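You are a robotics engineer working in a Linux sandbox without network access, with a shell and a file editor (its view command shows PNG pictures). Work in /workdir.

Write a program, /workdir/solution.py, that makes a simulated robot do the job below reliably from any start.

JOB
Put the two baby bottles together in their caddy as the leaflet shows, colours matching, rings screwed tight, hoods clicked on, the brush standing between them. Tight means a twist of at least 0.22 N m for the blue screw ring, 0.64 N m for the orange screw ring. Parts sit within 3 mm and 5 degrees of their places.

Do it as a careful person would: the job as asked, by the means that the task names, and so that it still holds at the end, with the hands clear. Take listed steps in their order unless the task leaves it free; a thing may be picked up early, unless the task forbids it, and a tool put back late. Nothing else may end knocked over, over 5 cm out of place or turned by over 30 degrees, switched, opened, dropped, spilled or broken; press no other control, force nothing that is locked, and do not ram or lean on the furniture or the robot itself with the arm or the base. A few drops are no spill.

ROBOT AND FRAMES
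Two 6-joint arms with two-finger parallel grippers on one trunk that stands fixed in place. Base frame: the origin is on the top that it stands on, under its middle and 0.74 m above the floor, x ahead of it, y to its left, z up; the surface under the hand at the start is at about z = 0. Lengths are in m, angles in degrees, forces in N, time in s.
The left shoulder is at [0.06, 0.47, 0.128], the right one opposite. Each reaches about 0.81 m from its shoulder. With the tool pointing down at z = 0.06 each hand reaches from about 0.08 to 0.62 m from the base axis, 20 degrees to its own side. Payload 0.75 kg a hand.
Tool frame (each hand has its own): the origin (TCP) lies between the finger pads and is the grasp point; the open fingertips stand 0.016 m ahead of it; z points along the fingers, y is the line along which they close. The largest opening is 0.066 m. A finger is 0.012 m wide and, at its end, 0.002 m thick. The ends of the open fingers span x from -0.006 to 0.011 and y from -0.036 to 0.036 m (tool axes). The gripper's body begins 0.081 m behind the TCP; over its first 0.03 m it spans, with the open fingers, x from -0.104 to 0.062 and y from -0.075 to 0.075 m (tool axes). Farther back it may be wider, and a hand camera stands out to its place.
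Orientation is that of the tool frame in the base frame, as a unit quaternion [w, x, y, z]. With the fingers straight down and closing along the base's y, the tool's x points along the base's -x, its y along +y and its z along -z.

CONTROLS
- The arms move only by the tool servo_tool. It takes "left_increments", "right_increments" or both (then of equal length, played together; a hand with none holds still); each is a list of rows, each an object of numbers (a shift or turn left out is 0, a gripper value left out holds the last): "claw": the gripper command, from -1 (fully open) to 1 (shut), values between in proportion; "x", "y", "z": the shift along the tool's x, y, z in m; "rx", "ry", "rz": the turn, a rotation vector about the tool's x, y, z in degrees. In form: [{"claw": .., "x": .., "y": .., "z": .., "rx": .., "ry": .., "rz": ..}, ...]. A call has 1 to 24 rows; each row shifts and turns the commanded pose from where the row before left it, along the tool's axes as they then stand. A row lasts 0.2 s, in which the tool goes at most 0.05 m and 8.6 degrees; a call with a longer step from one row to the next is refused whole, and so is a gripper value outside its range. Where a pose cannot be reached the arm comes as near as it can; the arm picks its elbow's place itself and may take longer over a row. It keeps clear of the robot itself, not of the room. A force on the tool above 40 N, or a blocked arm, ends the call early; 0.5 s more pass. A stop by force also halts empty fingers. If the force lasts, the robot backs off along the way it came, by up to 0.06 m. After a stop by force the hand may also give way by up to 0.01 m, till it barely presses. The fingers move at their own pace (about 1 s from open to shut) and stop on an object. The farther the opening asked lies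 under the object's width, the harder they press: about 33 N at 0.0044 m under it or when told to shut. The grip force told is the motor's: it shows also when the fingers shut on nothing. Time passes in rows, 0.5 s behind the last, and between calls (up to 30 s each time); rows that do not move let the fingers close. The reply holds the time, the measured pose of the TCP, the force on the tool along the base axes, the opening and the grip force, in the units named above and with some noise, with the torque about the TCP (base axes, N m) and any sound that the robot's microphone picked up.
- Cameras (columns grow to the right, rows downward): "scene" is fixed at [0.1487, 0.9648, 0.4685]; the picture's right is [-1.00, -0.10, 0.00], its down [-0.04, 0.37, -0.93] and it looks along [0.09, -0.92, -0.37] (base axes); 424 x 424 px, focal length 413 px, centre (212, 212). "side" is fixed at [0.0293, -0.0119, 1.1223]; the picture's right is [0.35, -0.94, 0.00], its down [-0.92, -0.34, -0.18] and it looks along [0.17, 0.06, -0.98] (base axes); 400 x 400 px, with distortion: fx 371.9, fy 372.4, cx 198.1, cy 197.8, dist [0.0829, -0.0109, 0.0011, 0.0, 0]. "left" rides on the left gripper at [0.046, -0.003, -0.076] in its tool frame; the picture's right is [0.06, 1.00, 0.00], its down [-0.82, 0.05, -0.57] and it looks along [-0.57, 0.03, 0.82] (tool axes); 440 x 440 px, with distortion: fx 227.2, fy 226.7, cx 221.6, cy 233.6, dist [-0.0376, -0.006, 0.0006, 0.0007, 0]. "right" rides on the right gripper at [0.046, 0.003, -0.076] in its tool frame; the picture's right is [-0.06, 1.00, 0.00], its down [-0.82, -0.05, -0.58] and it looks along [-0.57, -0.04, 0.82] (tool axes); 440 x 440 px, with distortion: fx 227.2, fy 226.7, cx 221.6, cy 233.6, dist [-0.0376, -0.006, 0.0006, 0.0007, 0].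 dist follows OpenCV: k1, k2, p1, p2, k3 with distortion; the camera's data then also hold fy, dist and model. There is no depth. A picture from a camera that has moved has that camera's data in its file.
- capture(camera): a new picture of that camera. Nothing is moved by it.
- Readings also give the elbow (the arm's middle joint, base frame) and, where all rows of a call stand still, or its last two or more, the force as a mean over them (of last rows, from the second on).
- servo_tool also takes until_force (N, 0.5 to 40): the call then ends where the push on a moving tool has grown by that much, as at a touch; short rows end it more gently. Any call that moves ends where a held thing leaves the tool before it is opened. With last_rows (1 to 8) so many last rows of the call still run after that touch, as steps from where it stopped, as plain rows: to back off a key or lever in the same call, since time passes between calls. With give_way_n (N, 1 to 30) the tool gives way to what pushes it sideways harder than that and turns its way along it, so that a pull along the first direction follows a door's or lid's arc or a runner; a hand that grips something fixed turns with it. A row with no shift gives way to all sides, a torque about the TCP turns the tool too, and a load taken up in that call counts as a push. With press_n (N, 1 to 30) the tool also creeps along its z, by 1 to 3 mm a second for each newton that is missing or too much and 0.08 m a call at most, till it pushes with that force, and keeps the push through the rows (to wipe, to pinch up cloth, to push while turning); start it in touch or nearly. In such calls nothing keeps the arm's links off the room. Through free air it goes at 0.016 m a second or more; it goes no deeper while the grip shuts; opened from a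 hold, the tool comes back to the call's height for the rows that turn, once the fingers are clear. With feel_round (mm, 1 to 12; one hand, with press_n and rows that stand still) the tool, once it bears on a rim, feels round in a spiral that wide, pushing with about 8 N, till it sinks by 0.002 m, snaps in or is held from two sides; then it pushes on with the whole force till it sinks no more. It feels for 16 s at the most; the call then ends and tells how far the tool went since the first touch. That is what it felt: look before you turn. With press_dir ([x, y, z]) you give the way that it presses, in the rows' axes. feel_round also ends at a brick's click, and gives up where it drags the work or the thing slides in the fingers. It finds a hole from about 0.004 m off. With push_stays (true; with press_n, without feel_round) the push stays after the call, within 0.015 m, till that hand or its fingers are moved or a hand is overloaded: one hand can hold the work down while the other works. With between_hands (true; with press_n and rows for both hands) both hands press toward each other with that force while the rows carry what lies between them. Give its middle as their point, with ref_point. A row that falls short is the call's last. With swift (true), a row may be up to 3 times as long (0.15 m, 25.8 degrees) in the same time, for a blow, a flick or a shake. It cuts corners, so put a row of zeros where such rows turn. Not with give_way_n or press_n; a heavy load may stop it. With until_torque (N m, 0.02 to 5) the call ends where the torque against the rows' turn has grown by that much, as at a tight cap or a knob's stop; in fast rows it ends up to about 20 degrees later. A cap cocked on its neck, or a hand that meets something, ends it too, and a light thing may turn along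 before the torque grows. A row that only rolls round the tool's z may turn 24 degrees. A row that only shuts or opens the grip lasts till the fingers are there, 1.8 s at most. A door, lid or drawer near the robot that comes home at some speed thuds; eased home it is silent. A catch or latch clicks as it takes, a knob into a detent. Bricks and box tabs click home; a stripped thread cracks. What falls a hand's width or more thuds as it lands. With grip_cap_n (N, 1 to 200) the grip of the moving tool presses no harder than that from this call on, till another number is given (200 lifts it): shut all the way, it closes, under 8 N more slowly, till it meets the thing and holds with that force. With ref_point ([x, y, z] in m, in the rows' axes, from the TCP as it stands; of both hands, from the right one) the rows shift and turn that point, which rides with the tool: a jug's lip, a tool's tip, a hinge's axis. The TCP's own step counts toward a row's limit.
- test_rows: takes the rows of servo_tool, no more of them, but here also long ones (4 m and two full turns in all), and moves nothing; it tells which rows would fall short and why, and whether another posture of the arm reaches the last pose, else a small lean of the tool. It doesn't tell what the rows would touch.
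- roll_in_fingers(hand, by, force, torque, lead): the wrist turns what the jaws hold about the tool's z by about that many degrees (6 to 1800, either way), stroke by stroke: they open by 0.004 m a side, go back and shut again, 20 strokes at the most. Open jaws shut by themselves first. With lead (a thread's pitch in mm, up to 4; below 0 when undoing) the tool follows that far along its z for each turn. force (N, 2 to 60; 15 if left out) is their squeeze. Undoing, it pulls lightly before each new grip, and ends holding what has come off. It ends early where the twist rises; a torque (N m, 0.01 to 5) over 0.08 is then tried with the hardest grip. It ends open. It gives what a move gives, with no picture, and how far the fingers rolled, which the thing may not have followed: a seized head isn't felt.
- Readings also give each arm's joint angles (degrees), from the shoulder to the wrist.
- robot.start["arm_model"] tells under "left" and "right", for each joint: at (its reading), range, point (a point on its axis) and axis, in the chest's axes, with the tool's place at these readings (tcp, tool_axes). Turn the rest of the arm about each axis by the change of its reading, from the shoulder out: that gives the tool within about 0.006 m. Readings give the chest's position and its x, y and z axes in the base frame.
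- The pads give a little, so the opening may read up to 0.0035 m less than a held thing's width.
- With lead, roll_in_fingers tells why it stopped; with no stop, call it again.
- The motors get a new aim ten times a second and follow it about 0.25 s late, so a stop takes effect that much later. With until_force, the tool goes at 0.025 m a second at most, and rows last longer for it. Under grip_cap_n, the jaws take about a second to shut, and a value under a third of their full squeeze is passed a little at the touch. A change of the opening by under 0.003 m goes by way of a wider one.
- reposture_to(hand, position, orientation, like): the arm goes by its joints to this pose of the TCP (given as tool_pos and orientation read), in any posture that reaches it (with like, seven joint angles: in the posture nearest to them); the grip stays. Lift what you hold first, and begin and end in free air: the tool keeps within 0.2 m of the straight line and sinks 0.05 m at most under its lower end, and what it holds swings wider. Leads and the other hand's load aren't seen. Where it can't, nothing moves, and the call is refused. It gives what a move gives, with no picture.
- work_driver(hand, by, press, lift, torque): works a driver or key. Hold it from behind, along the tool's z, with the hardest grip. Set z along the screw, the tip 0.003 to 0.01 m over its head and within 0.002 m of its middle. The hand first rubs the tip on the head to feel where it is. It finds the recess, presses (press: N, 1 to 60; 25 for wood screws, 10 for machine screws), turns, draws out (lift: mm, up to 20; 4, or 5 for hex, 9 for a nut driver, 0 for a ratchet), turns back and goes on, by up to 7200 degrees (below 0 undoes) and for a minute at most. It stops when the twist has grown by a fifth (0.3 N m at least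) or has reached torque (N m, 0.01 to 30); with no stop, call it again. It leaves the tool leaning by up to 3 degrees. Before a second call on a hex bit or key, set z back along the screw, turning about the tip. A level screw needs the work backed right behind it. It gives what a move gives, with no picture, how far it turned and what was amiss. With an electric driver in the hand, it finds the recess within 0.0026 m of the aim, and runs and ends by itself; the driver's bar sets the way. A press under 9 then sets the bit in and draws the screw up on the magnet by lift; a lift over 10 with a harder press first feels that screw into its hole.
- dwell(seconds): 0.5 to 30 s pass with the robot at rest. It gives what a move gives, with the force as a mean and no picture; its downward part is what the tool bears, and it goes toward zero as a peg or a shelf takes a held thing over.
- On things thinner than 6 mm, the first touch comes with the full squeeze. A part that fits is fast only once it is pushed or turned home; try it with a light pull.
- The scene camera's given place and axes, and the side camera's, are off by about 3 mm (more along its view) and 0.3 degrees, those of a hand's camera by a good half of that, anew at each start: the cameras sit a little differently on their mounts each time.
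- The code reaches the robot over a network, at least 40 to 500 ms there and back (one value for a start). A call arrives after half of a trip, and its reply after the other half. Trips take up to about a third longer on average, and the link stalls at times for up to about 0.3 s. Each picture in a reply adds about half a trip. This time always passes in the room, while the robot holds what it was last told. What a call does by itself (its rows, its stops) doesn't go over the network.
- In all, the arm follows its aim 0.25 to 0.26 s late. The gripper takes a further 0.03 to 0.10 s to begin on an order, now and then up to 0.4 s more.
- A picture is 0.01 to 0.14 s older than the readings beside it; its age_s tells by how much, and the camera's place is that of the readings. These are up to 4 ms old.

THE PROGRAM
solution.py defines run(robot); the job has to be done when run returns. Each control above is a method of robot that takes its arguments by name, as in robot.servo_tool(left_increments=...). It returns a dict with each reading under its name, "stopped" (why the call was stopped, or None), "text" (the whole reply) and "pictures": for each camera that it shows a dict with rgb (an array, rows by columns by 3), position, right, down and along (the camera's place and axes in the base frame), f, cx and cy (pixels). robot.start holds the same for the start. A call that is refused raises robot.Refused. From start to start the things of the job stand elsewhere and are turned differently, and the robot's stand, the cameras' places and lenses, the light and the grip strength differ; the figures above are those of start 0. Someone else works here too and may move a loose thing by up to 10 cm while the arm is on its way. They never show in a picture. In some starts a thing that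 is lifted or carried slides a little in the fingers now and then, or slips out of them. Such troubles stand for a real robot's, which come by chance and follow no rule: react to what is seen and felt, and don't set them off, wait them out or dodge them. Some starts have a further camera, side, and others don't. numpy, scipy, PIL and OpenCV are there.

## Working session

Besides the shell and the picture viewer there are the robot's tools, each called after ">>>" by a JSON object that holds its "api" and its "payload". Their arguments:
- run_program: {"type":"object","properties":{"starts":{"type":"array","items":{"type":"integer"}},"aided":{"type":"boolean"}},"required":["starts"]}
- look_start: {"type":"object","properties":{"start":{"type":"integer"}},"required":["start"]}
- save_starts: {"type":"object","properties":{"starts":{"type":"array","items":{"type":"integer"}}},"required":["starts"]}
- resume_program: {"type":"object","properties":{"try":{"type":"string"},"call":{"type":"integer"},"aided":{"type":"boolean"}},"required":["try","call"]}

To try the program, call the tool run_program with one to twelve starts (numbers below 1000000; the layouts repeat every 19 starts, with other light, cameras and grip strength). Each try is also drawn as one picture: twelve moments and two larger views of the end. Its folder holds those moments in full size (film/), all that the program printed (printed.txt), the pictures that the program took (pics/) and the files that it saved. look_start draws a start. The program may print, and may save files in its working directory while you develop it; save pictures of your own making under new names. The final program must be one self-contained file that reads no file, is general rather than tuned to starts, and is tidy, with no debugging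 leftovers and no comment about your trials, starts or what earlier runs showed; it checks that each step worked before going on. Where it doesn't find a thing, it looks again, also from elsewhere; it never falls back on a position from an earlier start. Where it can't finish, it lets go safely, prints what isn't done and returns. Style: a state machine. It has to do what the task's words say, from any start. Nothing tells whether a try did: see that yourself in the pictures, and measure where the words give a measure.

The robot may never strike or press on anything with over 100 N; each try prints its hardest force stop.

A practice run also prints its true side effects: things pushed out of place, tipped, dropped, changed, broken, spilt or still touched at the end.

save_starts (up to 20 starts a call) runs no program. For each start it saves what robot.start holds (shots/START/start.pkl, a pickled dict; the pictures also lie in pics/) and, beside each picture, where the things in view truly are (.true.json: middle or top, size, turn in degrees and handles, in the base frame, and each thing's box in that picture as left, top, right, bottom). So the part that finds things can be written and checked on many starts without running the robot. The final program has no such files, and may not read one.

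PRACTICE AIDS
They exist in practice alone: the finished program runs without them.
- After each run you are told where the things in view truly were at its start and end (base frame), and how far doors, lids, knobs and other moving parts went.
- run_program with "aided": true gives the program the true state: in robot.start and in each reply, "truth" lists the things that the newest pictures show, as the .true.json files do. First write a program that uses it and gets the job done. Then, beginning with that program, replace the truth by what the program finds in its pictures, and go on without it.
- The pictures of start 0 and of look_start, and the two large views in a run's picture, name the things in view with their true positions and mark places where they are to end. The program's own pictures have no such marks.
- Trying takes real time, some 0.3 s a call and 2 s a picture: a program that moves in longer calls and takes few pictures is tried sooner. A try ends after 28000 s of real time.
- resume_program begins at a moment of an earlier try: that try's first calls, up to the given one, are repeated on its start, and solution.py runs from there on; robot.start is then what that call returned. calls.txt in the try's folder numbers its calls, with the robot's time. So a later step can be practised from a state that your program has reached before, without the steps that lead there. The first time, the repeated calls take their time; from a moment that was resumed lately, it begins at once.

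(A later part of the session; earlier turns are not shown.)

```bash
cd /workdir; tail -qn1 runs/027_*/out.txt; grep -c . runs/027_*/out.txt; cut -c1-170 runs/027_start0/out.txt | grep -v '^choose' | head -150
```

```text
END calls 194 pics 44 real 386 cpu 37 moves/pics [255.  66.]
END calls 603 pics 103 real 1346 cpu 68 moves/pics [1099.  151.]
END calls 169 pics 43 real 525 cpu 193 moves/pics [234.  67.]
END calls 142 pics 47 real 347 cpu 67 moves/pics [185.  65.]
runs/027_start0/out.txt:82
runs/027_start1/out.txt:239
runs/027_start2/out.txt:82
runs/027_start3/out.txt:58
begin  [call 0 pic 0 t=0 real 0] None
survey  [call 2 pic 0 t=2 real 1] None
  gauge [-0.7, 1.4, 0.0]
  plan blue bottle left tilt 0 cost 0.2 seat [401.4, 245.1, 59.0]
approach  [call 38 pic 16 t=67 real 133] ('bottle', 'blue')
    confirm pic 17 sup 0.83 shift [-0.4, 0.4, 0.0] err [-0.3, 0.1, 0.0] tilt 0.0/0
grasp  [call 42 pic 17 t=96 real 149] ('bottle', 'blue')
    confirm pic 18 sup 0.65 shift [0.4, -0.3, 0.0] err [0.1, -0.2, 0.0] tilt 0.0/0
    gap 0.041 foot in tool [1.0, -0.0, 119.1]
carry  [call 48 pic 18 t=106 real 157] ('bottle', 'blue')
put_down  [call 50 pic 18 t=110 real 162] ('bottle', 'blue')
    held pic 19 sup 0.49 shift [0.8, -0.2, -1.0] swing -0.1 gap 0.041 err [-0.0, 0.2, 0.7] tilt 0.2/0
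    caddy 82/82 [0.2, 0.5] 0.06
    held pic 20 sup 0.46 shift [-0.3, 0.2, 0.3] swing -0.0 gap 0.041 err [0.6, 0.1, 0.9] tilt 0.1/0
    caddy 67/81 [0.1, 0.1] -0.02
check_seat  [call 67 pic 20 t=132 real 187] ('bottle', 'blue')
    caddy 381/391 [0.0, -0.3] -0.01
    check_seat pic 22 sup 0.66 shift [-0.3, -0.7, -0.2] err [0.9, -0.6, -0.2] tilt 0.3/0
  plan orange bottle right tilt 0 cost 0.3 seat [428.2, -165.9, 59.0]
approach  [call 72 pic 22 t=138 real 195] ('bottle', 'orange')
    confirm pic 23 sup 0.76 shift [-0.8, -0.4, 0.0] err [0.1, -0.7, 0.0] tilt 0.0/0
grasp  [call 76 pic 23 t=147 real 203] ('bottle', 'orange')
    confirm pic 24 sup 0.57 shift [0.6, 0.0, 0.0] err [0.6, -0.7, 0.0] tilt 0.0/0
    gap 0.0416 foot in tool [2.6, -0.0, 118.7]
carry  [call 85 pic 24 t=160 real 213] ('bottle', 'orange')
put_down  [call 87 pic 24 t=164 real 218] ('bottle', 'orange')
    held pic 25 sup 0.46 shift [0.5, -0.9, -1.4] swing -0.4 gap 0.0416 err [0.3, -0.5, 1.0] tilt 0.6/0
    caddy 85/87 [0.0, -0.4] -0.08
    held pic 26 sup 0.40 shift [0.4, -0.7, -0.1] swing 0.5 gap 0.0416 err [-0.3, -1.5, 1.3] tilt 1.1/1
    caddy 78/89 [-0.1, -0.3] -0.02
   STOP 100 stopped in row 6 (right hand): the force on the tool changed by as much as was asked; the commanded pose now l
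  TROUBLE the orange bottle does not go down to its place
recover  [call 100 pic 26 t=180 real 238] ('bottle', 'orange')
carry  [call 100 pic 26 t=180 real 238] ('bottle', 'orange')
put_down  [call 102 pic 26 t=184 real 241] ('bottle', 'orange')
    held pic 27 sup 0.50 shift [0.6, -0.9, -0.2] swing 0.5 gap 0.0416 err [0.7, -0.8, 1.1] tilt 0.7/0
    caddy 104/106 [-0.0, 0.3] 0.01
    held pic 28 sup 0.36 shift [0.5, -0.6, 0.2] swing 0.6 gap 0.0416 err [-0.2, -1.1, 1.0] tilt 1.3/1
    caddy 74/74 [0.0, -0.1] -0.05
  TROUBLE the orange bottle does not go down to its place
recover  [call 119 pic 28 t=205 real 267] ('bottle', 'orange')
carry  [call 119 pic 28 t=205 real 267] ('bottle', 'orange')
put_down  [call 121 pic 28 t=209 real 272] ('bottle', 'orange')
    held pic 29 sup 0.31 shift [-1.0, -0.7, 0.6] swing -0.1 gap 0.0416 err [-0.6, -1.3, 0.8] tilt 0.7/1
    caddy 82/82 [-0.1, 0.1] 0.13
    held pic 30 sup 0.39 shift [-1.4, -1.0, -0.3] swing -2.3 gap 0.0416 err [-0.1, -1.2, 1.8] tilt 1.7/1
    caddy 76/95 [0.0, -0.3] -0.03
check_seat  [call 140 pic 30 t=233 real 302] ('bottle', 'orange')
    caddy 287/293 [0.0, 0.3] -0.01
    check_seat pic 32 sup 0.63 shift [0.3, -0.8, -0.4] err [0.6, -0.8, -0.4] tilt 0.8/0
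  plan green tube left tilt 0 cost 0.4 seat [455.2, 126.6, 37.5]
approach  [call 145 pic 32 t=238 real 310] ('tube', 'blue')
    confirm pic 33 sup 0.66 shift [0.4, 1.0, 0.0] err [0.3, 1.2, -0.5] tilt 0.0/0
grasp  [call 149 pic 33 t=248 real 318] ('tube', 'blue')
    confirm pic 34 sup 0.25 shift [1.1, 0.3, -0.0] err [1.4, 1.5, -0.5] tilt 0.0/0
  TROUBLE the green tube is not between the fingers
recover  [call 160 pic 34 t=263 real 330] ('tube', 'blue')
search  [call 164 pic 34 t=268 real 333] ('tube', 'blue')
    caddy 1205/1393 [-0.1, 0.6] 0.04
  plan green tube left tilt 0 cost 0.4 seat [455.3, 126.9, 37.5]
approach  [call 182 pic 42 t=302 real 371] ('tube', 'blue')
    confirm pic 43 sup 0.67 shift [0.3, 0.6, 0.0] err [0.2, 1.1, -0.5] tilt 0.0/0
grasp  [call 185 pic 43 t=310 real 377] ('tube', 'blue')
    confirm pic 44 sup 0.21 shift [1.3, 0.2, -0.0] err [1.6, 1.4, -0.5] tilt 0.0/0
  TROUBLE the green tube is not between the fingers
recover  [call 194 pic 44 t=322 real 386] ('tube', 'blue')
Traceback (most recent call last):
  File "solution.py", line 1917, in run
    try: _J.run()
         ~~~~~~^^
  File "solution.py", line 1563, in run
    state = state()
  File "solution.py", line 1896, in g
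    if time.time() - s.t0 > _CAP or s.troubles > _TROUBLES: raise RuntimeError('development cap')
                                                            ^^^^^^^^^^^^^^^^^^^^^^^^^^^^^^^^^^^^^
RuntimeError: development cap
END calls 194 pics 44 real 386 cpu 37 moves/pics [255.  66.]
```

```bash
cd /workdir; ls; ls src dev runs | head -120; wc -l src/*.py
```

```text
dev
pics
runs
shots
solution.py
src
start0
v
dev:
__pycache__
build.sh
core.py
data.py
debug.py
ed.py
harness.py
jarm.py
kin.py
lay.py
mk.sh
mont.py
nt.py
plot.py
t1.py
t10.py
t11.py
t12.py
t13.py
t14.py
t15.py
t16.py
t17.py
t18.py
t19.py
t2.py
t20.py
t21.py
t22.py
t23.py
t24.py
t25.py
t3.py
t4.py
t5.py
t6.py
t7.py
t8.py
t9.py
vis.py
xh.py

runs:
003_start0
004_start0
004_start1
004_start7
005_start0
005_start5
006_start0
007_start0
008_start0
009_start0
010_start0
011_start0
012_start0
013_start0
014_start0
015_start0
016_start0
017_start0
017_start1
017_start2
018_start0
019_start0
020_start0
021_start0
022_start0
023_start0
024_start6
024_start7
025_start38
025_start39
025_start40
025_start41
025_start46
025_start48
025_start50
025_start52
025_start54
025_start56
026_start0
027_start0
027_start1
027_start2
027_start3

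src:
a_head.py
b_arm.py
c_shapes.py
d_space.py
e_view.py
f_calib.py
g_find.py
h_scene.py
i_grip.py
j_crew.py
k_job.py
   81 src/a_head.py
  275 src/b_arm.py
  214 src/c_shapes.py
   77 src/d_space.py
   98 src/e_view.py
  175 src/f_calib.py
  157 src/g_find.py
  145 src/h_scene.py
  208 src/i_grip.py
   95 src/j_crew.py
  304 src/k_job.py
 1829 total
```

```bash
cd /workdir; cut -c1-190 runs/027_start1/out.txt | grep -v '^choose' | head -220
```

```text
begin  [call 0 pic 0 t=0 real 0] None
survey  [call 2 pic 0 t=2 real 1] None
  gauge [2.1, 1.9, 0.0]
  plan blue bottle left tilt 0 cost 0.3 seat [378.7, 109.2, 59.0]
approach  [call 38 pic 16 t=70 real 135] ('bottle', 'blue')
    confirm pic 17 sup 0.76 shift [-0.0, 0.7, 0.0] err [-0.4, 1.0, 0.0] tilt 0.0/0
grasp  [call 42 pic 17 t=101 real 153] ('bottle', 'blue')
    confirm pic 18 sup 0.65 shift [0.0, -0.2, 0.0] err [-0.4, 0.8, 0.0] tilt 0.0/0
    gap 0.0412 foot in tool [2.5, -0.0, 119.5]
carry  [call 47 pic 18 t=110 real 160] ('bottle', 'blue')
put_down  [call 49 pic 18 t=114 real 164] ('bottle', 'blue')
    held pic 19 sup 0.48 shift [0.3, 0.0, -0.3] swing -0.1 gap 0.0412 err [-0.0, 0.8, -0.0] tilt 0.4/1
    caddy 98/98 [0.3, 0.0] -0.02
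    held pic 20 sup 0.45 shift [-0.6, 0.5, -0.7] swing -1.0 gap 0.0412 err [0.6, 0.5, 0.8] tilt 0.7/1
    caddy 115/117 [0.2, 0.1] 0.05
check_seat  [call 68 pic 20 t=140 real 192] ('bottle', 'blue')
    caddy 433/447 [-0.3, 0.1] -0.03
    check_seat pic 22 sup 0.64 shift [-0.3, 0.7, -0.5] err [-0.1, 1.0, -0.5] tilt 0.3/0
  plan orange bottle right tilt 0 cost 0.2 seat [405.2, -252.7, 59.0]
approach  [call 73 pic 22 t=146 real 201] ('bottle', 'orange')
    confirm pic 23 sup 0.77 shift [-0.5, 0.7, 0.0] err [0.7, 1.1, 0.0] tilt 0.0/0
grasp  [call 77 pic 23 t=155 real 208] ('bottle', 'orange')
    confirm pic 24 sup 0.67 shift [0.6, -0.1, -0.0] err [1.3, 1.0, -0.0] tilt 0.0/0
    gap 0.0405 foot in tool [0.2, -0.0, 119.4]
carry  [call 82 pic 24 t=164 real 215] ('bottle', 'orange')
put_down  [call 84 pic 24 t=169 real 221] ('bottle', 'orange')
    held pic 25 sup 0.55 shift [1.6, -0.6, -1.3] swing -0.2 gap 0.0405 err [-0.0, 0.9, 1.2] tilt 0.3/1
    caddy 75/76 [-0.3, 0.2] 0.08
    held pic 26 sup 0.57 shift [0.6, -0.3, 4.5] swing 0.4 gap 0.0406 err [0.4, 1.0, 1.0] tilt 0.1/1
    caddy 93/104 [0.1, -0.1] -0.00
check_seat  [call 103 pic 26 t=195 real 248] ('bottle', 'orange')
    caddy 279/294 [-0.2, -0.0] -0.04
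    check_seat pic 28 sup 0.65 shift [-0.2, 1.0, -0.1] err [-0.4, 0.4, -0.1] tilt 0.2/0
  plan green tube left tilt 20 cost 0.6 seat [472.4, 59.5, 37.5]
approach  [call 108 pic 28 t=201 real 256] ('tube', 'blue')
    confirm pic 29 sup 0.73 shift [0.0, 0.1, 0.0] err [-0.6, 1.7, -0.5] tilt 0.0/0
grasp  [call 112 pic 29 t=214 real 267] ('tube', 'blue')
    confirm pic 30 sup 0.60 shift [0.5, 0.0, 0.0] err [-0.2, 1.7, -0.5] tilt 0.0/0
    gap 0.0403 foot in tool [26.8, 0.0, 78.1]
carry  [call 119 pic 30 t=226 real 276] ('tube', 'blue')
put_down  [call 121 pic 30 t=233 real 283] ('tube', 'blue')
    held pic 31 sup 0.72 shift [0.6, 0.2, -1.1] swing -0.2 gap 0.0403 err [-0.2, 0.6, 0.6] tilt 0.1/1
    caddy 186/186 [0.2, -0.2] 0.02
    held pic 32 sup 0.81 shift [-0.1, 0.5, 0.1] swing 0.1 gap 0.0404 err [0.2, 0.4, 0.7] tilt 0.3/1
    caddy 162/177 [0.1, -0.4] 0.02
check_seat  [call 132 pic 32 t=247 real 300] ('tube', 'blue')
    caddy 362/362 [0.0, 0.2] -0.03
    check_seat pic 34 sup 0.86 shift [-1.2, -1.5, 0.8] err [-1.1, 0.1, 0.3] tilt 3.2/0
  plan green tube left tilt 30 cost 0.5 seat [397.2, 3.9, 49.6]
approach  [call 137 pic 34 t=254 real 308] ('tube', 'orange')
    confirm pic 35 sup 0.83 shift [0.3, 0.2, 1.1] err [0.4, 2.2, 1.7] tilt 7.3/7
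grasp  [call 140 pic 35 t=259 real 312] ('tube', 'orange')
    confirm pic 36 sup 0.65 shift [-0.5, -0.6, -0.7] err [-0.0, 1.6, 1.0] tilt 7.7/7
    gap 0.0407 foot in tool [37.5, -0.0, 73.6]
carry  [call 148 pic 36 t=272 real 322] ('tube', 'orange')
put_down  [call 150 pic 36 t=277 real 327] ('tube', 'orange')
    held pic 37 sup 0.67 shift [-0.3, 0.4, 0.1] swing -0.4 gap 0.0407 err [0.9, -0.1, 0.3] tilt 0.9/1
    caddy 24/24 [0.7, 0.0] -0.28
    held pic 38 sup 0.76 shift [-0.0, 0.5, 0.1] swing -0.1 gap 0.0407 err [1.2, -0.2, 0.7] tilt 0.2/0
    caddy 43/53 [0.7, -0.4] -0.28
check_seat  [call 163 pic 38 t=294 real 346] ('tube', 'orange')
    caddy 81/82 [0.2, -0.1] 0.02
    check_seat pic 39 sup 0.79 shift [-0.4, 0.9, 0.6] err [0.9, 0.6, 0.1] tilt 0.5/0
  plan cream teat left tilt 0 cost 0.3 seat [28.0, 203.2, 22.0]
approach  [call 166 pic 39 t=298 real 351] ('teat', 'blue')
    confirm pic 40 sup 0.70 shift [-0.2, -1.0, 0.0] err [-1.3, -1.7, 0.0] tilt 0.0/0
grasp  [call 169 pic 40 t=304 real 356] ('teat', 'blue')
    confirm pic 41 sup 0.63 shift [-0.0, 0.2, 0.0] err [-1.3, -1.5, 0.0] tilt 0.0/0
    gap 0.0328 foot in tool [2.4, 0.0, 21.6]
carry  [call 175 pic 41 t=313 real 364] ('teat', 'blue')
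put_down  [call 177 pic 41 t=318 real 369] ('teat', 'blue')
    held pic 42 sup 0.67 shift [0.8, 0.6, -0.9] swing -0.9 gap 0.0328 err [0.4, 0.8, 0.8] tilt 1.0/1
    caddy 176/177 [-0.2, 0.1] 0.03
    held pic 43 sup 0.66 shift [0.3, 0.3, -0.4] swing -0.1 gap 0.0328 err [0.2, 0.7, 1.2] tilt 0.4/1
    caddy 150/150 [-0.2, -0.1] -0.02
check_seat  [call 190 pic 43 t=335 real 388] ('teat', 'blue')
    caddy 369/374 [0.3, 0.2] -0.02
    check_seat pic 45 sup 0.74 shift [-0.3, -0.8, 0.3] err [-0.1, 0.2, 0.3] tilt 0.1/0
  plan cream teat right tilt 0 cost 0.3 seat [158.0, -159.0, 22.0]
approach  [call 195 pic 45 t=343 real 397] ('teat', 'orange')
    confirm pic 46 sup 0.74 shift [-0.4, 0.5, 0.0] err [-0.5, 0.5, 0.0] tilt 0.0/0
grasp  [call 201 pic 46 t=359 real 408] ('teat', 'orange')
    confirm pic 47 sup 0.59 shift [-0.2, 0.2, 0.0] err [-0.6, 0.7, 0.0] tilt 0.0/0
    gap 0.0327 foot in tool [1.4, 0.0, 20.7]
carry  [call 205 pic 47 t=366 real 413] ('teat', 'orange')
put_down  [call 207 pic 47 t=370 real 418] ('teat', 'orange')
    held pic 48 sup 0.68 shift [0.6, -0.5, -0.6] swing -1.1 gap 0.0327 err [-0.0, -0.0, 1.2] tilt 0.9/0
    caddy 163/165 [-0.6, 0.1] 0.03
    held pic 49 sup 0.57 shift [1.5, -0.4, 0.3] swing -1.1 gap 0.0327 err [0.1, 0.7, 0.6] tilt 1.5/1
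    caddy 139/149 [0.1, 0.1] 0.03
check_seat  [call 216 pic 49 t=382 real 431] ('teat', 'orange')
    caddy 388/390 [0.1, -0.1] -0.03
    check_seat pic 51 sup 0.57 shift [-0.1, -1.5, 2.6] err [0.2, -1.4, 2.6] tilt 2.0/0
  plan blue ring left tilt 0 cost 0.3 seat [248.9, 159.4, 14.0]
approach  [call 221 pic 51 t=388 real 439] ('ring', 'blue')
    confirm pic 52 sup 0.74 shift [0.0, -0.0, -0.0] err [-1.1, 0.5, -0.0] tilt 0.0/0
grasp  [call 225 pic 52 t=397 real 445] ('ring', 'blue')
    confirm pic 53 sup 0.54 shift [0.1, -0.2, -0.0] err [-1.0, 0.3, -0.0] tilt 0.0/0
    gap 0.0544 foot in tool [1.4, -0.0, 19.2]
carry  [call 230 pic 53 t=405 real 452] ('ring', 'blue')
put_down  [call 232 pic 53 t=410 real 457] ('ring', 'blue')
    held pic 54 sup 0.74 shift [-0.1, -0.0, 0.0] swing -2.1 gap 0.0544 err [-0.1, 0.8, -0.5] tilt 1.8/0
    caddy 118/118 [0.6, -0.1] -0.06
    held pic 55 sup 0.67 shift [0.5, 0.0, 0.0] swing 0.4 gap 0.0544 err [-0.0, 0.5, -0.5] tilt 0.5/2
    caddy 78/78 [-0.1, 0.1] -0.03
check_seat  [call 245 pic 55 t=428 real 478] ('ring', 'blue')
    caddy 330/333 [0.0, -0.0] 0.05
    check_seat pic 57 sup 0.63 shift [-0.1, 0.9, 0.4] err [-0.0, 1.2, 0.4] tilt 1.4/0
run_down  [call 250 pic 57 t=434 real 485] ('ring', 'blue')
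      twist left 0.05 0.01 F [-1.1  0.8  9. ] [ 0. -0.  0.] q5 143 tool [259.7, 22.3, 132.3] [299.7, -475.6, 336.4]
      twist left 0.08 -0.02 F [-1.5  1.3 11.4] [0.3 0.2 0.1] q5 144 tool [260.1, 22.3, 133.2] [299.3, -475.6, 336.6]
      twist left 0.09 0.02 F [ 0.3 -3.2  8.5] [-0.  0.  0.] q5 144 tool [258.8, 22.8, 136.0] [299.3, -475.7, 336.7]
tighten  [call 293 pic 57 t=548 real 610] ('ring', 'blue')
      twist left 0.06 0.02 F [-0.9  1.4  1.5] [1.1 2.5 1. ] q5 -14 tool [259.3, 24.3, 72.6] [258.4, 20.3, 136.6]
      twist left -0.15 0.27 F [-0.1  1.4  0.7] [1.5 3.4 3.5] q5 -14 tool [259.2, 24.3, 72.5] [258.3, 20.4, 136.4]
      twist left -0.23 0.29 F [-0.7  0.3  0.7] [1.8 4.2 3. ] q5 -14 tool [259.2, 24.2, 72.5] [258.2, 20.3, 136.5]
      twist left -0.34 0.33 F [ 0.8 -1.6  0.5] [1.7 5.6 2.8] q5 -14 tool [259.2, 24.2, 72.6] [258.4, 20.3, 136.6]
  plan orange ring right tilt 0 cost 0.2 seat [256.9, -337.5, 14.0]
approach  [call 331 pic 57 t=616 real 704] ('ring', 'orange')
    confirm pic 58 sup 0.75 shift [0.1, 0.1, 0.0] err [1.0, 0.6, 0.0] tilt 0.0/0
grasp  [call 337 pic 58 t=628 real 713] ('ring', 'orange')
    confirm pic 59 sup 0.58 shift [-0.2, -0.1, -0.0] err [0.8, 0.5, -0.0] tilt 0.0/0
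    gap 0.054 foot in tool [2.3, 0.0, 20.2]
carry  [call 346 pic 59 t=642 real 724] ('ring', 'orange')
put_down  [call 348 pic 59 t=647 real 729] ('ring', 'orange')
    held pic 60 sup 0.56 shift [0.7, -0.4, 0.2] swing -2.0 gap 0.054 err [0.1, -0.1, 0.2] tilt 1.0/1
    caddy 81/81 [-0.1, -0.0] 0.01
    held pic 61 sup 0.53 shift [0.4, -0.3, 0.4] swing 0.4 gap 0.054 err [-0.3, -0.3, -0.4] tilt 0.5/2
    caddy 80/84 [-0.3, 0.1] 0.03
check_seat  [call 358 pic 61 t=660 real 747] ('ring', 'orange')
    caddy 314/317 [-0.0, 0.0] -0.07
    check_seat pic 63 sup 0.63 shift [-0.9, -2.0, 1.1] err [-0.3, 0.6, 1.1] tilt 2.0/0
run_down  [call 363 pic 63 t=666 real 754] ('ring', 'orange')
      twist right 0.05 -0.04 F [1.7 3.1 5.5] [-0.3 -0.3  0.1] q5 150 tool [261.5, -114.7, 133.0] [302.2, 471.4, 337.0]
      twist right 0.09 -0.02 F [ 0.  -1.7 12. ] [ 0.2 -0.   0.1] q5 150 tool [261.7, -113.0, 132.3] [302.1, 471.5, 337.1]
   STOP 389 stopped in row 21 (right hand): the torque grew by the amount asked; the commanded pose is now the measured on
tighten  [call 395 pic 63 t=757 real 870] ('ring', 'orange')
      twist right 0.04 -0.01 F [ 0.5 -0.1  0. ] [ 0.3 -1.9  0.9] q5 9 tool [261.3, -117.8, 73.1] [259.3, -110.1, 137.1]
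      twist right -0.28 0.37 F [0.  1.4 0. ] [ 1.  -6.   3.7] q5 9 tool [261.3, -117.7, 73.0] [259.5, -109.7, 137.0]
      twist right -0.45 0.51 F [-0.4 -1.1  0.1] [ 1.  -5.8  4.6] q5 9 tool [261.3, -117.4, 73.1] [259.8, -109.5, 136.6]
      twist right -0.5 0.6 F [1.3 2.1 0.3] [ 1.1 -5.6  4.2] q5 9 tool [260.9, -117.5, 73.1] [258.7, -110.3, 136.9]
      twist right -0.62 0.67 F [-0.3  0.7 -0.1] [ 1.9 -6.2  4.5] q5 9 tool [260.7, -117.3, 73.2] [258.5, -109.9, 137.0]
      twist right -0.62 0.69 F [-0.9 -1.7  0.3] [-0.7  0.6  6.1] q5 9 tool [260.1, -117.0, 72.9] [258.2, -110.9, 137.0]
      twist right -0.64 0.71 F [ 0.5  0.5 -3.2] [ 1.3 -5.4  5. ] q5 9 tool [259.9, -116.8, 73.0] [257.9, -110.6, 137.1]
      twist right -0.65 0.76 F [ 0.5  0.4 -0.9] [ 1.2 -6.2  3.9] q5 9 tool [259.9, -116.5, 73.0] [257.9, -110.4, 137.1]
      twist right -0.71 0.8 F [ 0.4  0.4 -1.8] [ 1.2 -5.2  4.8] q5 9 tool [260.0, -116.6, 73.1] [258.0, -110.4, 137.1]
      twist right -0.78 0.81 F [-0.  -0.1 -0.1] [ 1.4 -4.7  3.8] q5 9 tool [259.9, -116.5, 73.1] [257.6, -110.4, 137.2]
  plan blue hood left tilt 0 cost 0.2 seat [350.3, 222.2, 25.0]
approach  [call 448 pic 63 t=844 real 1019] ('hood', 'blue')
    confirm pic 64 sup 0.81 shift [0.4, 0.4, 0.0] err [-1.3, 1.7, 0.0] tilt 0.0/0
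grasp  [call 454 pic 64 t=857 real 1032] ('hood', 'blue')
    confirm pic 65 sup 0.76 shift [-0.1, -0.3, 0.0] err [-1.4, 1.4, 0.0] tilt 0.0/0
    gap 0.0555 foot in tool [1.9, 0.0, 24.1]
carry  [call 463 pic 65 t=871 real 1044] ('hood', 'blue')
put_down  [call 465 pic 65 t=876 real 1050] ('hood', 'blue')
    held pic 66 sup 0.62 shift [0.5, 0.1, 0.0] swing -0.4 gap 0.0555 err [-0.8, 0.4, 0.0] tilt 0.6/1
    caddy 124/124 [0.3, 0.1] -0.14
    held pic 67 sup 0.60 shift [-0.2, 0.0, -0.2] swing 0.0 gap 0.0555 err [-0.2, 0.2, -0.4] tilt 0.3/0
    caddy 103/103 [0.2, -0.1] 0.03
check_seat  [call 484 pic 67 t=901 real 1086] ('hood', 'blue')
    caddy 310/347 [-0.0, -0.0] -0.02
    check_seat pic 69 sup 0.54 shift [0.1, -0.4, -1.2] err [0.3, 0.7, -1.2] tilt 0.4/0
click  [call 489 pic 69 t=908 real 1094] ('hood', 'blue')
    497 heard: snap
  plan orange hood right tilt 0 cost 0.2 seat [411.7, -336.8, 25.0]
approach  [call 501 pic 69 t=927 real 1116] ('hood', 'orange')
    confirm pic 70 sup 0.79 shift [0.3, 0.7, 0.0] err [1.0, 2.0, 0.0] tilt 0.0/0
grasp  [call 505 pic 70 t=936 real 1124] ('hood', 'orange')
    confirm pic 71 sup 0.80 shift [-0.2, -0.5, -0.0] err [0.7, 1.5, -0.0] tilt 0.0/0
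    gap 0.0563 foot in tool [3.4, -0.0, 23.8]
carry  [call 510 pic 71 t=944 real 1132] ('hood', 'orange')
put_down  [call 512 pic 71 t=949 real 1140] ('hood', 'orange')
    held pic 72 sup 0.67 shift [0.1, -0.5, 0.1] swing -0.6 gap 0.0563 err [0.0, -0.2, 0.4] tilt 0.6/0
    caddy 99/99 [-0.3, -0.1] 0.05
    held pic 73 sup 0.52 shift [-0.1, -0.4, 0.1] swing -0.0 gap 0.0563 err [0.1, 0.1, -0.0] tilt 0.2/1
    caddy 71/78 [-0.1, 0.2] 0.02
check_seat  [call 524 pic 73 t=965 real 1171] ('hood', 'orange')
    caddy 331/333 [-0.3, -0.1] 0.00
    check_seat pic 75 sup 0.67 shift [1.5, -0.1, 0.6] err [-0.1, 0.8, 0.6] tilt 1.3/0
click  [call 529 pic 75 t=971 real 1180] ('hood', 'orange')
    536 heard: snap
  plan purple brush right tilt -10 cost 0.2 seat [391.8, -83.7, 81.6]
approach  [call 540 pic 75 t=989 real 1201] ('brush', None)
    confirm pic 76 sup 0.00
  TROUBLE the purple brush is not where it was
recover  [call 543 pic 76 t=994 real 1207] ('brush', None)
search  [call 543 pic 76 t=994 real 1207] ('brush', None)
    caddy 1134/1297 [-0.1, -0.3] -0.08
  plan purple brush right tilt 0 cost 0.4 seat [391.4, -83.7, 81.6]
approach  [call 560 pic 84 t=1027 real 1246] ('brush', None)
    confirm pic 85 sup 0.12 shift [-0.1, -4.3, -0.0] err [-0.8, -2.9, -0.4] tilt 0.3/0
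  TROUBLE the purple brush is not where it was
recover  [call 563 pic 85 t=1034 real 1252] ('brush', None)
search  [call 563 pic 85 t=1034 real 1252] ('brush', None)
    caddy 1204/1329 [0.2, 0.1] 0.05
  plan purple brush right tilt 0 cost 0.4 seat [391.9, -83.3, 81.6]
approach  [call 580 pic 93 t=1067 real 1290] ('brush', None)
    confirm pic 94 sup 0.26 shift [0.2, 2.1, 0.0] err [-0.0, 3.9, -0.4] tilt 0.7/0
  TROUBLE the purple brush is not where it was
recover  [call 583 pic 94 t=1074 real 1297] ('brush', None)
search  [call 583 pic 94 t=1074 real 1297] ('brush', None)
    caddy 1320/1419 [-0.0, 0.1] -0.01
  plan purple brush right tilt 0 cost 0.4 seat [391.6, -83.6, 81.6]
approach  [call 600 pic 102 t=1108 real 1338] ('brush', None)
    confirm pic 103 sup 0.26 shift [-0.0, 2.0, 0.0] err [-0.4, 3.6, -0.4] tilt 0.7/0
  TROUBLE the purple brush is not where it was
recover  [call 603 pic 103 t=1115 real 1346] ('brush', None)
Traceback (most recent call last):
  File "solution.py", line 1917, in run
    try: _J.run()
         ~~~~~~^^
  File "solution.py", line 1563, in run
    state = state()
  File "solution.py", line 1896, in g
    if time.time() - s.t0 > _CAP or s.troubles > _TROUBLES: raise RuntimeError('development cap')
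                                                            ^^^^^^^^^^^^^^^^^^^^^^^^^^^^^^^^^^^^^
RuntimeError: development cap
END calls 603 pics 103 real 1346 cpu 68 moves/pics [1099.  151.]
```

```bash
cd /workdir; cat src/a_head.py src/b_arm.py
```

```text
"""Assembles two baby bottles in their caddy: bottles, vent tubes, teats, rings, hoods, brush.

The hand cameras find the caddy, which also calibrates both arms, and then the parts. A state
machine fetches one part after the other, checks the grip, places the part and checks its seat.
Lengths are in metres and angles in radians unless a name says otherwise.
"""
import collections
import functools
import itertools

import cv2
import numpy as np
from scipy.optimize import least_squares
from scipy.spatial.transform import Rotation

DEG = np.pi / 180
UP = np.array([0.0, 0.0, 1.0])
SIDES = ("left", "right")
OTHER = {"left": "right", "right": "left"}


class Trouble(Exception):
    """A step did not work; the state machine decides what follows."""


def norm(v):
    return np.sqrt(np.square(v).sum(-1))


def cross(a, b):
    a, b = np.asarray(a), np.asarray(b)
    return a[..., [1, 2, 0]] * b[..., [2, 0, 1]] - a[..., [2, 0, 1]] * b[..., [1, 2, 0]]


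def unit(v):
    return v / np.maximum(norm(v), 1e-12)[..., None]


def turn(vector):
    return cv2.Rodrigues(np.asarray(vector, float))[0]


def turn_of(matrix):
    return Rotation.from_matrix(matrix).as_rotvec()


def about_y(a):
    c, s = np.cos(a), np.sin(a)
    return np.array([[c, 0, s], [0, 1, 0], [-s, 0, c]])


def about_z(a):
    c, s = np.cos(a), np.sin(a)
    return np.array([[c, -s, 0], [s, c, 0], [0, 0, 1]])


def flat(angle):
    return np.array([np.cos(angle), np.sin(angle), 0.0])


def wrap(angle):
    return (angle + np.pi) % (2 * np.pi) - np.pi


def angle_between(a, b):
    return float(np.arccos(np.clip(a @ b, -1, 1)))


def aligning(a, b):
    """The smallest turn that takes direction a to direction b."""
    axis = cross(a, b)
    if norm(axis) < 1e-9:
        return np.eye(3) if a @ b > 0 else turn(np.pi * unit(cross(a, [0.6, 0.8, 0.1])))
    return turn(unit(axis) * angle_between(a, b))


def facing(heading, pitch=0.0):
    """Tool axes: fingers down, then leaned by pitch toward the heading; they close across it."""
    return about_z(heading) @ about_y(-pitch) @ np.diag([-1.0, 1.0, -1.0])


# ---------------------------------------------------------------------------------------- arms

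SHOULDER = {"left": np.array([0.06, 0.47, 0.1279]), "right": np.array([0.06, -0.47, 0.1279])}
JOINT_SIGN = {"left": np.array([-1.0, 1, 1, -1, 1, -1]), "right": np.ones(6)}
UPPER_ARM, UPPER_ARM_BEND, FOREARM, HAND = 0.30585, 11.22 * DEG, 0.3, 0.1998
JOINT_LOW = np.array([-170, -100, 18, -168, -101, -168]) * DEG
JOINT_HIGH = np.array([170, 68, 170, 168, 122, 168]) * DEG
STRAIGHT_WRIST = 12 * DEG
FRICTION_BAND = np.array([0.22, 0.55, 0.42, 0.06, 0.06, 0.2]) * DEG
JOINT_STIFFNESS = np.array([43.0, 265, 227, 78, 37, 10.4])
AIM_SCATTER = 0.14 * DEG
USUAL_SAG = np.array([0, -1.1, -0.6, 0, 0, 0]) * DEG
SAG_RANGE = np.array([0.6, 1.4, 1.2, 0.8, 0.8, 0.8]) * DEG
FULL_GAP = 0.066
MISHAPS = ("left the tool", "passed its limit", "blocked")


def within_limits(q, spare=0.0):
    return q is not None and (q > JOINT_LOW + spare).all() and (q < JOINT_HIGH - spare).all() and abs(q[4]) > STRAIGHT_WRIST + spare


def flipped(q):
    """The other posture of the wrist for the same pose of the tool."""
    return np.array([*q[:3], wrap(q[3] + np.pi), -q[4], wrap(q[5] + np.pi)])


class Chain:
    """The kinematics of one arm, whose base may be shifted and tilted a little."""

    def __init__(self, side, base_error=np.zeros(5)):
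        self.shoulder, self.base = SHOULDER[side] + base_error[:3], turn([*base_error[3:], 0])

    def links(self, q):
        """Elbow, wrist, TCP, tool axes and the six joint axes."""
        waist = self.base @ about_z(q[0])
        elbow = self.shoulder + waist @ about_y(q[1] + UPPER_ARM_BEND)[:, 2] * UPPER_ARM
        fore = waist @ about_y(q[1] + q[2])
        wrist = elbow + fore[:, 2] * FOREARM
        hand = fore @ about_z(q[3]) @ about_y(q[4])
        axes = np.array([waist[:, 2], waist[:, 1], waist[:, 1], fore[:, 2], hand[:, 1], hand[:, 2]])
        return elbow, wrist, wrist + hand[:, 2] * HAND, hand @ about_z(q[5]), axes

    def pose(self, q):
        return self.links(q)[2:4]

    def jacobian(self, q):
        elbow, wrist, tcp, _, axes = self.links(q)
        pivots = np.array([self.shoulder, self.shoulder, elbow, wrist, wrist, wrist])
        return np.vstack([cross(axes, tcp - pivots).T, axes.T])

    def posture(self, p, R, bent_back=False):
        """The joint angles that put the tool at p, R, or None."""
        w = (p - R[:, 2] * HAND - self.shoulder) @ self.base
        reach = np.hypot(w[0], w[1])
        c = (reach ** 2 + w[2] ** 2 - UPPER_ARM ** 2 - FOREARM ** 2) / (2 * UPPER_ARM * FOREARM)
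        if abs(c) > 1:
            return None
        bend, waist = np.arccos(c), np.arctan2(w[1], w[0])
        lean = np.arctan2(reach, w[2]) - np.arctan2(FOREARM * np.sin(bend), UPPER_ARM + FOREARM * np.cos(bend))
        M = (self.base @ about_z(waist) @ about_y(lean + bend)).T @ R
        q = np.array([waist, lean - UPPER_ARM_BEND, bend + UPPER_ARM_BEND, np.arctan2(M[1, 2], M[0, 2]),
                      np.arccos(np.clip(M[2, 2], -1, 1)), np.arctan2(M[2, 1], -M[2, 0])])
        return flipped(q) if bent_back else q

    def straight(self, q, p, R, step=0.02, spare=-4 * DEG):
        """Postures along the straight way from q to the pose p, R, or None where it breaks off."""
        p0, R0 = self.pose(q)
        swing = turn_of(R0.T @ R)
        count = max(1, int(np.ceil(max(norm(p - p0) / step, norm(swing) / (6 * DEG)))))
        path = []
        for t in np.arange(1, count + 1) / count:
            following = self.posture(p0 + (p - p0) * t, R0 @ turn(swing * t), q[4] < 0)
            if not within_limits(following, spare) or np.abs(following - q).max() > 30 * DEG:
                return None
            q = following
            path.append(q)
        return path


class Arm:
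    """One arm. Postures are true ones: the reading plus the calibrated offset of each joint."""

    def __init__(self, link, side):
        self.link, self.side = link, side
        self.nominal = Chain(side)
        self.calibrate(np.zeros(17))
        self.sag = USUAL_SAG.copy()
        self.aim = self.joints_read()
        self.opening = FULL_GAP

    def calibrate(self, errors):
        """Takes the errors of the six joints, of the camera's mount (six) and of the base (five)."""
        self.errors, self.offset, self.chain = errors, errors[:6], Chain(self.side, errors[12:])

    def reading(self, name):
        return self.link.state[f"{self.side}_{name}"]

    def joints_read(self):
        """The joint readings, refined by the finer reading of the tool's pose."""
        coarse = np.array(self.reading("joint angles"))[[0, 1, 3, 4, 5, 6]] * DEG * JOINT_SIGN[self.side]
        R = Rotation.from_quat(np.roll(self.reading("orientation"), -1)).as_matrix()
        p0, R0 = self.nominal.pose(coarse)
        weight = np.repeat([12.0, 0.7], 3)
        A = np.vstack([self.nominal.jacobian(coarse) * weight[:, None], np.eye(6)])
        b = np.r_[np.r_[self.reading("tool_pos") - p0, turn_of(R @ R0.T)] * weight, np.zeros(6)]
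        return coarse + np.linalg.lstsq(A, b, rcond=None)[0]

    @property
    def q(self):
        return self.joints_read() + self.offset

    @property
    def pose(self):
        return self.chain.pose(self.q)

    @property
    def gap(self):
        return self.reading("finger_gap")

    @property
    def force(self):
        return np.array(self.link.state.get(f"{self.side}_mean force", self.reading("ft_force")))

    @property
    def twist(self):
        """The torque on the tool about the vertical."""
        return self.reading("ft_torque")[2]

    def rows_to(self, aims, step):
        """Rows that take the commanded posture through the aims, none of them too long."""
        rows = []
        for aim in aims:
            start, count = self.aim, 1
            while True:
                poses = [self.nominal.pose(start + (aim - start) * i / count) for i in range(count + 1)]
                part = np.array([np.r_[A.T @ (b - a), turn_of(A.T @ B) / DEG] for (a, A), (b, B) in zip(poses, poses[1:])])
                excess = max(norm(part[:, :3]).max() / step, norm(part[:, 3:]).max() / 8.4)
                if excess <= 1:
                    break
                count = max(count + 1, int(count * excess))
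            rows += [dict(zip(("x", "y", "z", "rx", "ry", "rz"), map(float, row))) for row in part]
            self.aim = aim
        return rows

    def send(self, rows, **options):
        """Plays the rows; returns whether a touch or a twist that was asked for ended them."""
        for i in range(0, len(rows), 24):
            stopped = self.link.servo(self.side, rows[i:i + 24], **options)
            if stopped and any(mishap in stopped for mishap in MISHAPS):
                raise Trouble(stopped.split(";")[0])
            if stopped:
                return True
        return False

    def follow(self, path, step=0.035, rest=2, load=np.zeros(6), **options):
        """Moves through the postures while the tool exerts a load (force and torque, base axes).

        Each joint is led by its friction band and by what it will give way under the load.
        """
        q, lead, aims = self.q, np.zeros(6), []
        start = q
        for following in path:
            moved = np.abs(following - q) > 0.04 * DEG
            lead, q = np.where(moved, np.sign(following - q), lead), np.where(moved, following, q)
            torque = load @ self.chain.jacobian(following)
            friction = np.where(lead != 0, lead, np.clip(torque, -1, 1)) * FRICTION_BAND
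            aims.append(following - self.offset + self.sag + friction + torque / JOINT_STIFFNESS)
        stopped = self.send(self.rows_to(aims, step) + [{}] * rest, **options)
        if rest >= 2 and not stopped and not load.any():
            surprise = np.clip(path[-1] - self.q, -0.8 * DEG, 0.8 * DEG)
            self.sag += surprise * np.abs(lead) * np.where(np.abs(path[-1] - start) > 3 * DEG, 0.7, 0.35)
            self.sag = np.clip(self.sag, USUAL_SAG - SAG_RANGE, USUAL_SAG + SAG_RANGE)
        return stopped

    def travel(self, corners):
        """Moves briskly through postures; where the wrist turns over, the robot leads it by its joints."""
        path, q = [], self.q
        for corner in corners:
            if q[4] * corner[4] < 0:
                shares = np.clip((abs(q[4]) + np.array([-1, 1]) * STRAIGHT_WRIST) / abs(corner[4] - q[4]), 0, 1)
                before, after = q + np.outer(shares, corner - q)
                self.follow(path + [before], step=0.045, rest=1)
                self.reposture(after)
                path, q = [], after
            path += [q + 0.93 * (corner - q)] * (corner is corners[-1]) + [corner]
            q = corner
        self.follow(path, step=0.045)

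    def slide(self, p, R=None, step=0.02, **options):
        """Moves the tool along a straight line."""
        path = self.chain.straight(self.q, p, self.pose[1] if R is None else R, step)
        if path is None:
            raise Trouble(f"the {self.side} arm cannot follow a straight line here")
        return self.follow(path, step=step + 0.015, **options)

    def reach_for(self, p, R):
        """Moves the tool toward a pose along a straight line, as far as the arm can."""
        start = self.pose[0]
        for share in (1, 0.8, 0.6, 0.4, 0.2):
            path = self.chain.straight(self.q, start + share * (p - start), R)
            if path:
                self.follow(path)
                break

    def settle(self, p, R, across=0.0007, along=0.0015, point=np.zeros(3), tries=6):
        """Trims the pose until a point of the tool is where it would be with the tool at p, R.

        The big joints move only where the wrist cannot do it, since each move of theirs scatters.
        """
        weight = 1 / np.array([across, across, along, 1.2 * DEG, 1.2 * DEG, 1.5 * DEG])
        for _ in range(tries):
            q = self.q
            p0, R0 = self.chain.pose(q)
            error = np.r_[p + R @ point - p0 - R0 @ point, turn_of(R @ R0.T)] * weight
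            if max(norm(error[:2]), abs(error[2]), norm(error[3:])) < 1:
                return True
            if norm(p - p0) > 0.012 or norm(turn_of(R @ R0.T)) > 5 * DEG:
                self.slide(p, R)
                continue
            J = self.chain.jacobian(q)
            J[:3] += cross(J[3:].T, R0 @ point).T
            J *= weight[:, None]
            choices = []
            for big in itertools.product((False, True), repeat=3):
                free = np.array(big + (True,) * 3)
                A = np.vstack([J[:, free], np.eye(free.sum()) / (10 * DEG)])
                change = np.zeros(6)
                change[free] = np.linalg.lstsq(A, np.r_[error, np.zeros(free.sum())], rcond=None)[0]
                cost = np.sum((error - J @ change) ** 2) + 0.15 * np.sum((J[:, free] * AIM_SCATTER) ** 2)
                choices.append((cost, change))
            self.follow([q + min(choices, key=lambda c: c[0])[1]])
        return False

    def relax(self):
        """Commands the posture that the arm has, so that it stops pushing."""
        self.follow([self.q], rest=1)

    def set_gap(self, gap, force=200):
        self.opening = gap
        self.send([{"claw": float(np.clip(1 - 2 * gap / FULL_GAP, -1, 1))}], grip_cap_n=force)

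    def reposture(self, q):
        """Goes by the joints to a posture, which also makes the commanded pose known exactly."""
        aim = q - self.offset + self.sag
        p, R = self.nominal.pose(aim)
        self.link.call("reposture_to", hand=self.side, position=p.tolist(),
                       orientation=np.roll(Rotation.from_matrix(R).as_quat(), 1).tolist(),
                       like=np.insert(aim * JOINT_SIGN[self.side] / DEG, 2, 0).tolist())
        self.aim = aim


class Link:
    """The connection to the robot, with its latest readings."""

    def __init__(self, robot):
        self.robot, self.state, self.sounds = robot, robot.start, []
        self.arms = {side: Arm(self, side) for side in SIDES}

    def call(self, name, **arguments):
        try:
            reply = getattr(self.robot, name)(**arguments)
        except self.robot.Refused as refusal:
            raise Trouble(f"the robot refused {name}: {refusal}") from refusal
        if "left_tool_pos" in reply:
            self.state = reply
        self.sounds += [line for line in reply["text"].splitlines() if line.startswith("heard")]
        return reply

    def servo(self, side, rows, **options):
        reply = self.call("servo_tool", **{f"{side}_increments": rows}, **options)
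        if "commanded pose is now the measured" in reply["text"]:
            self.arms[side].aim = self.arms[side].joints_read()
        return reply["stopped"]
```

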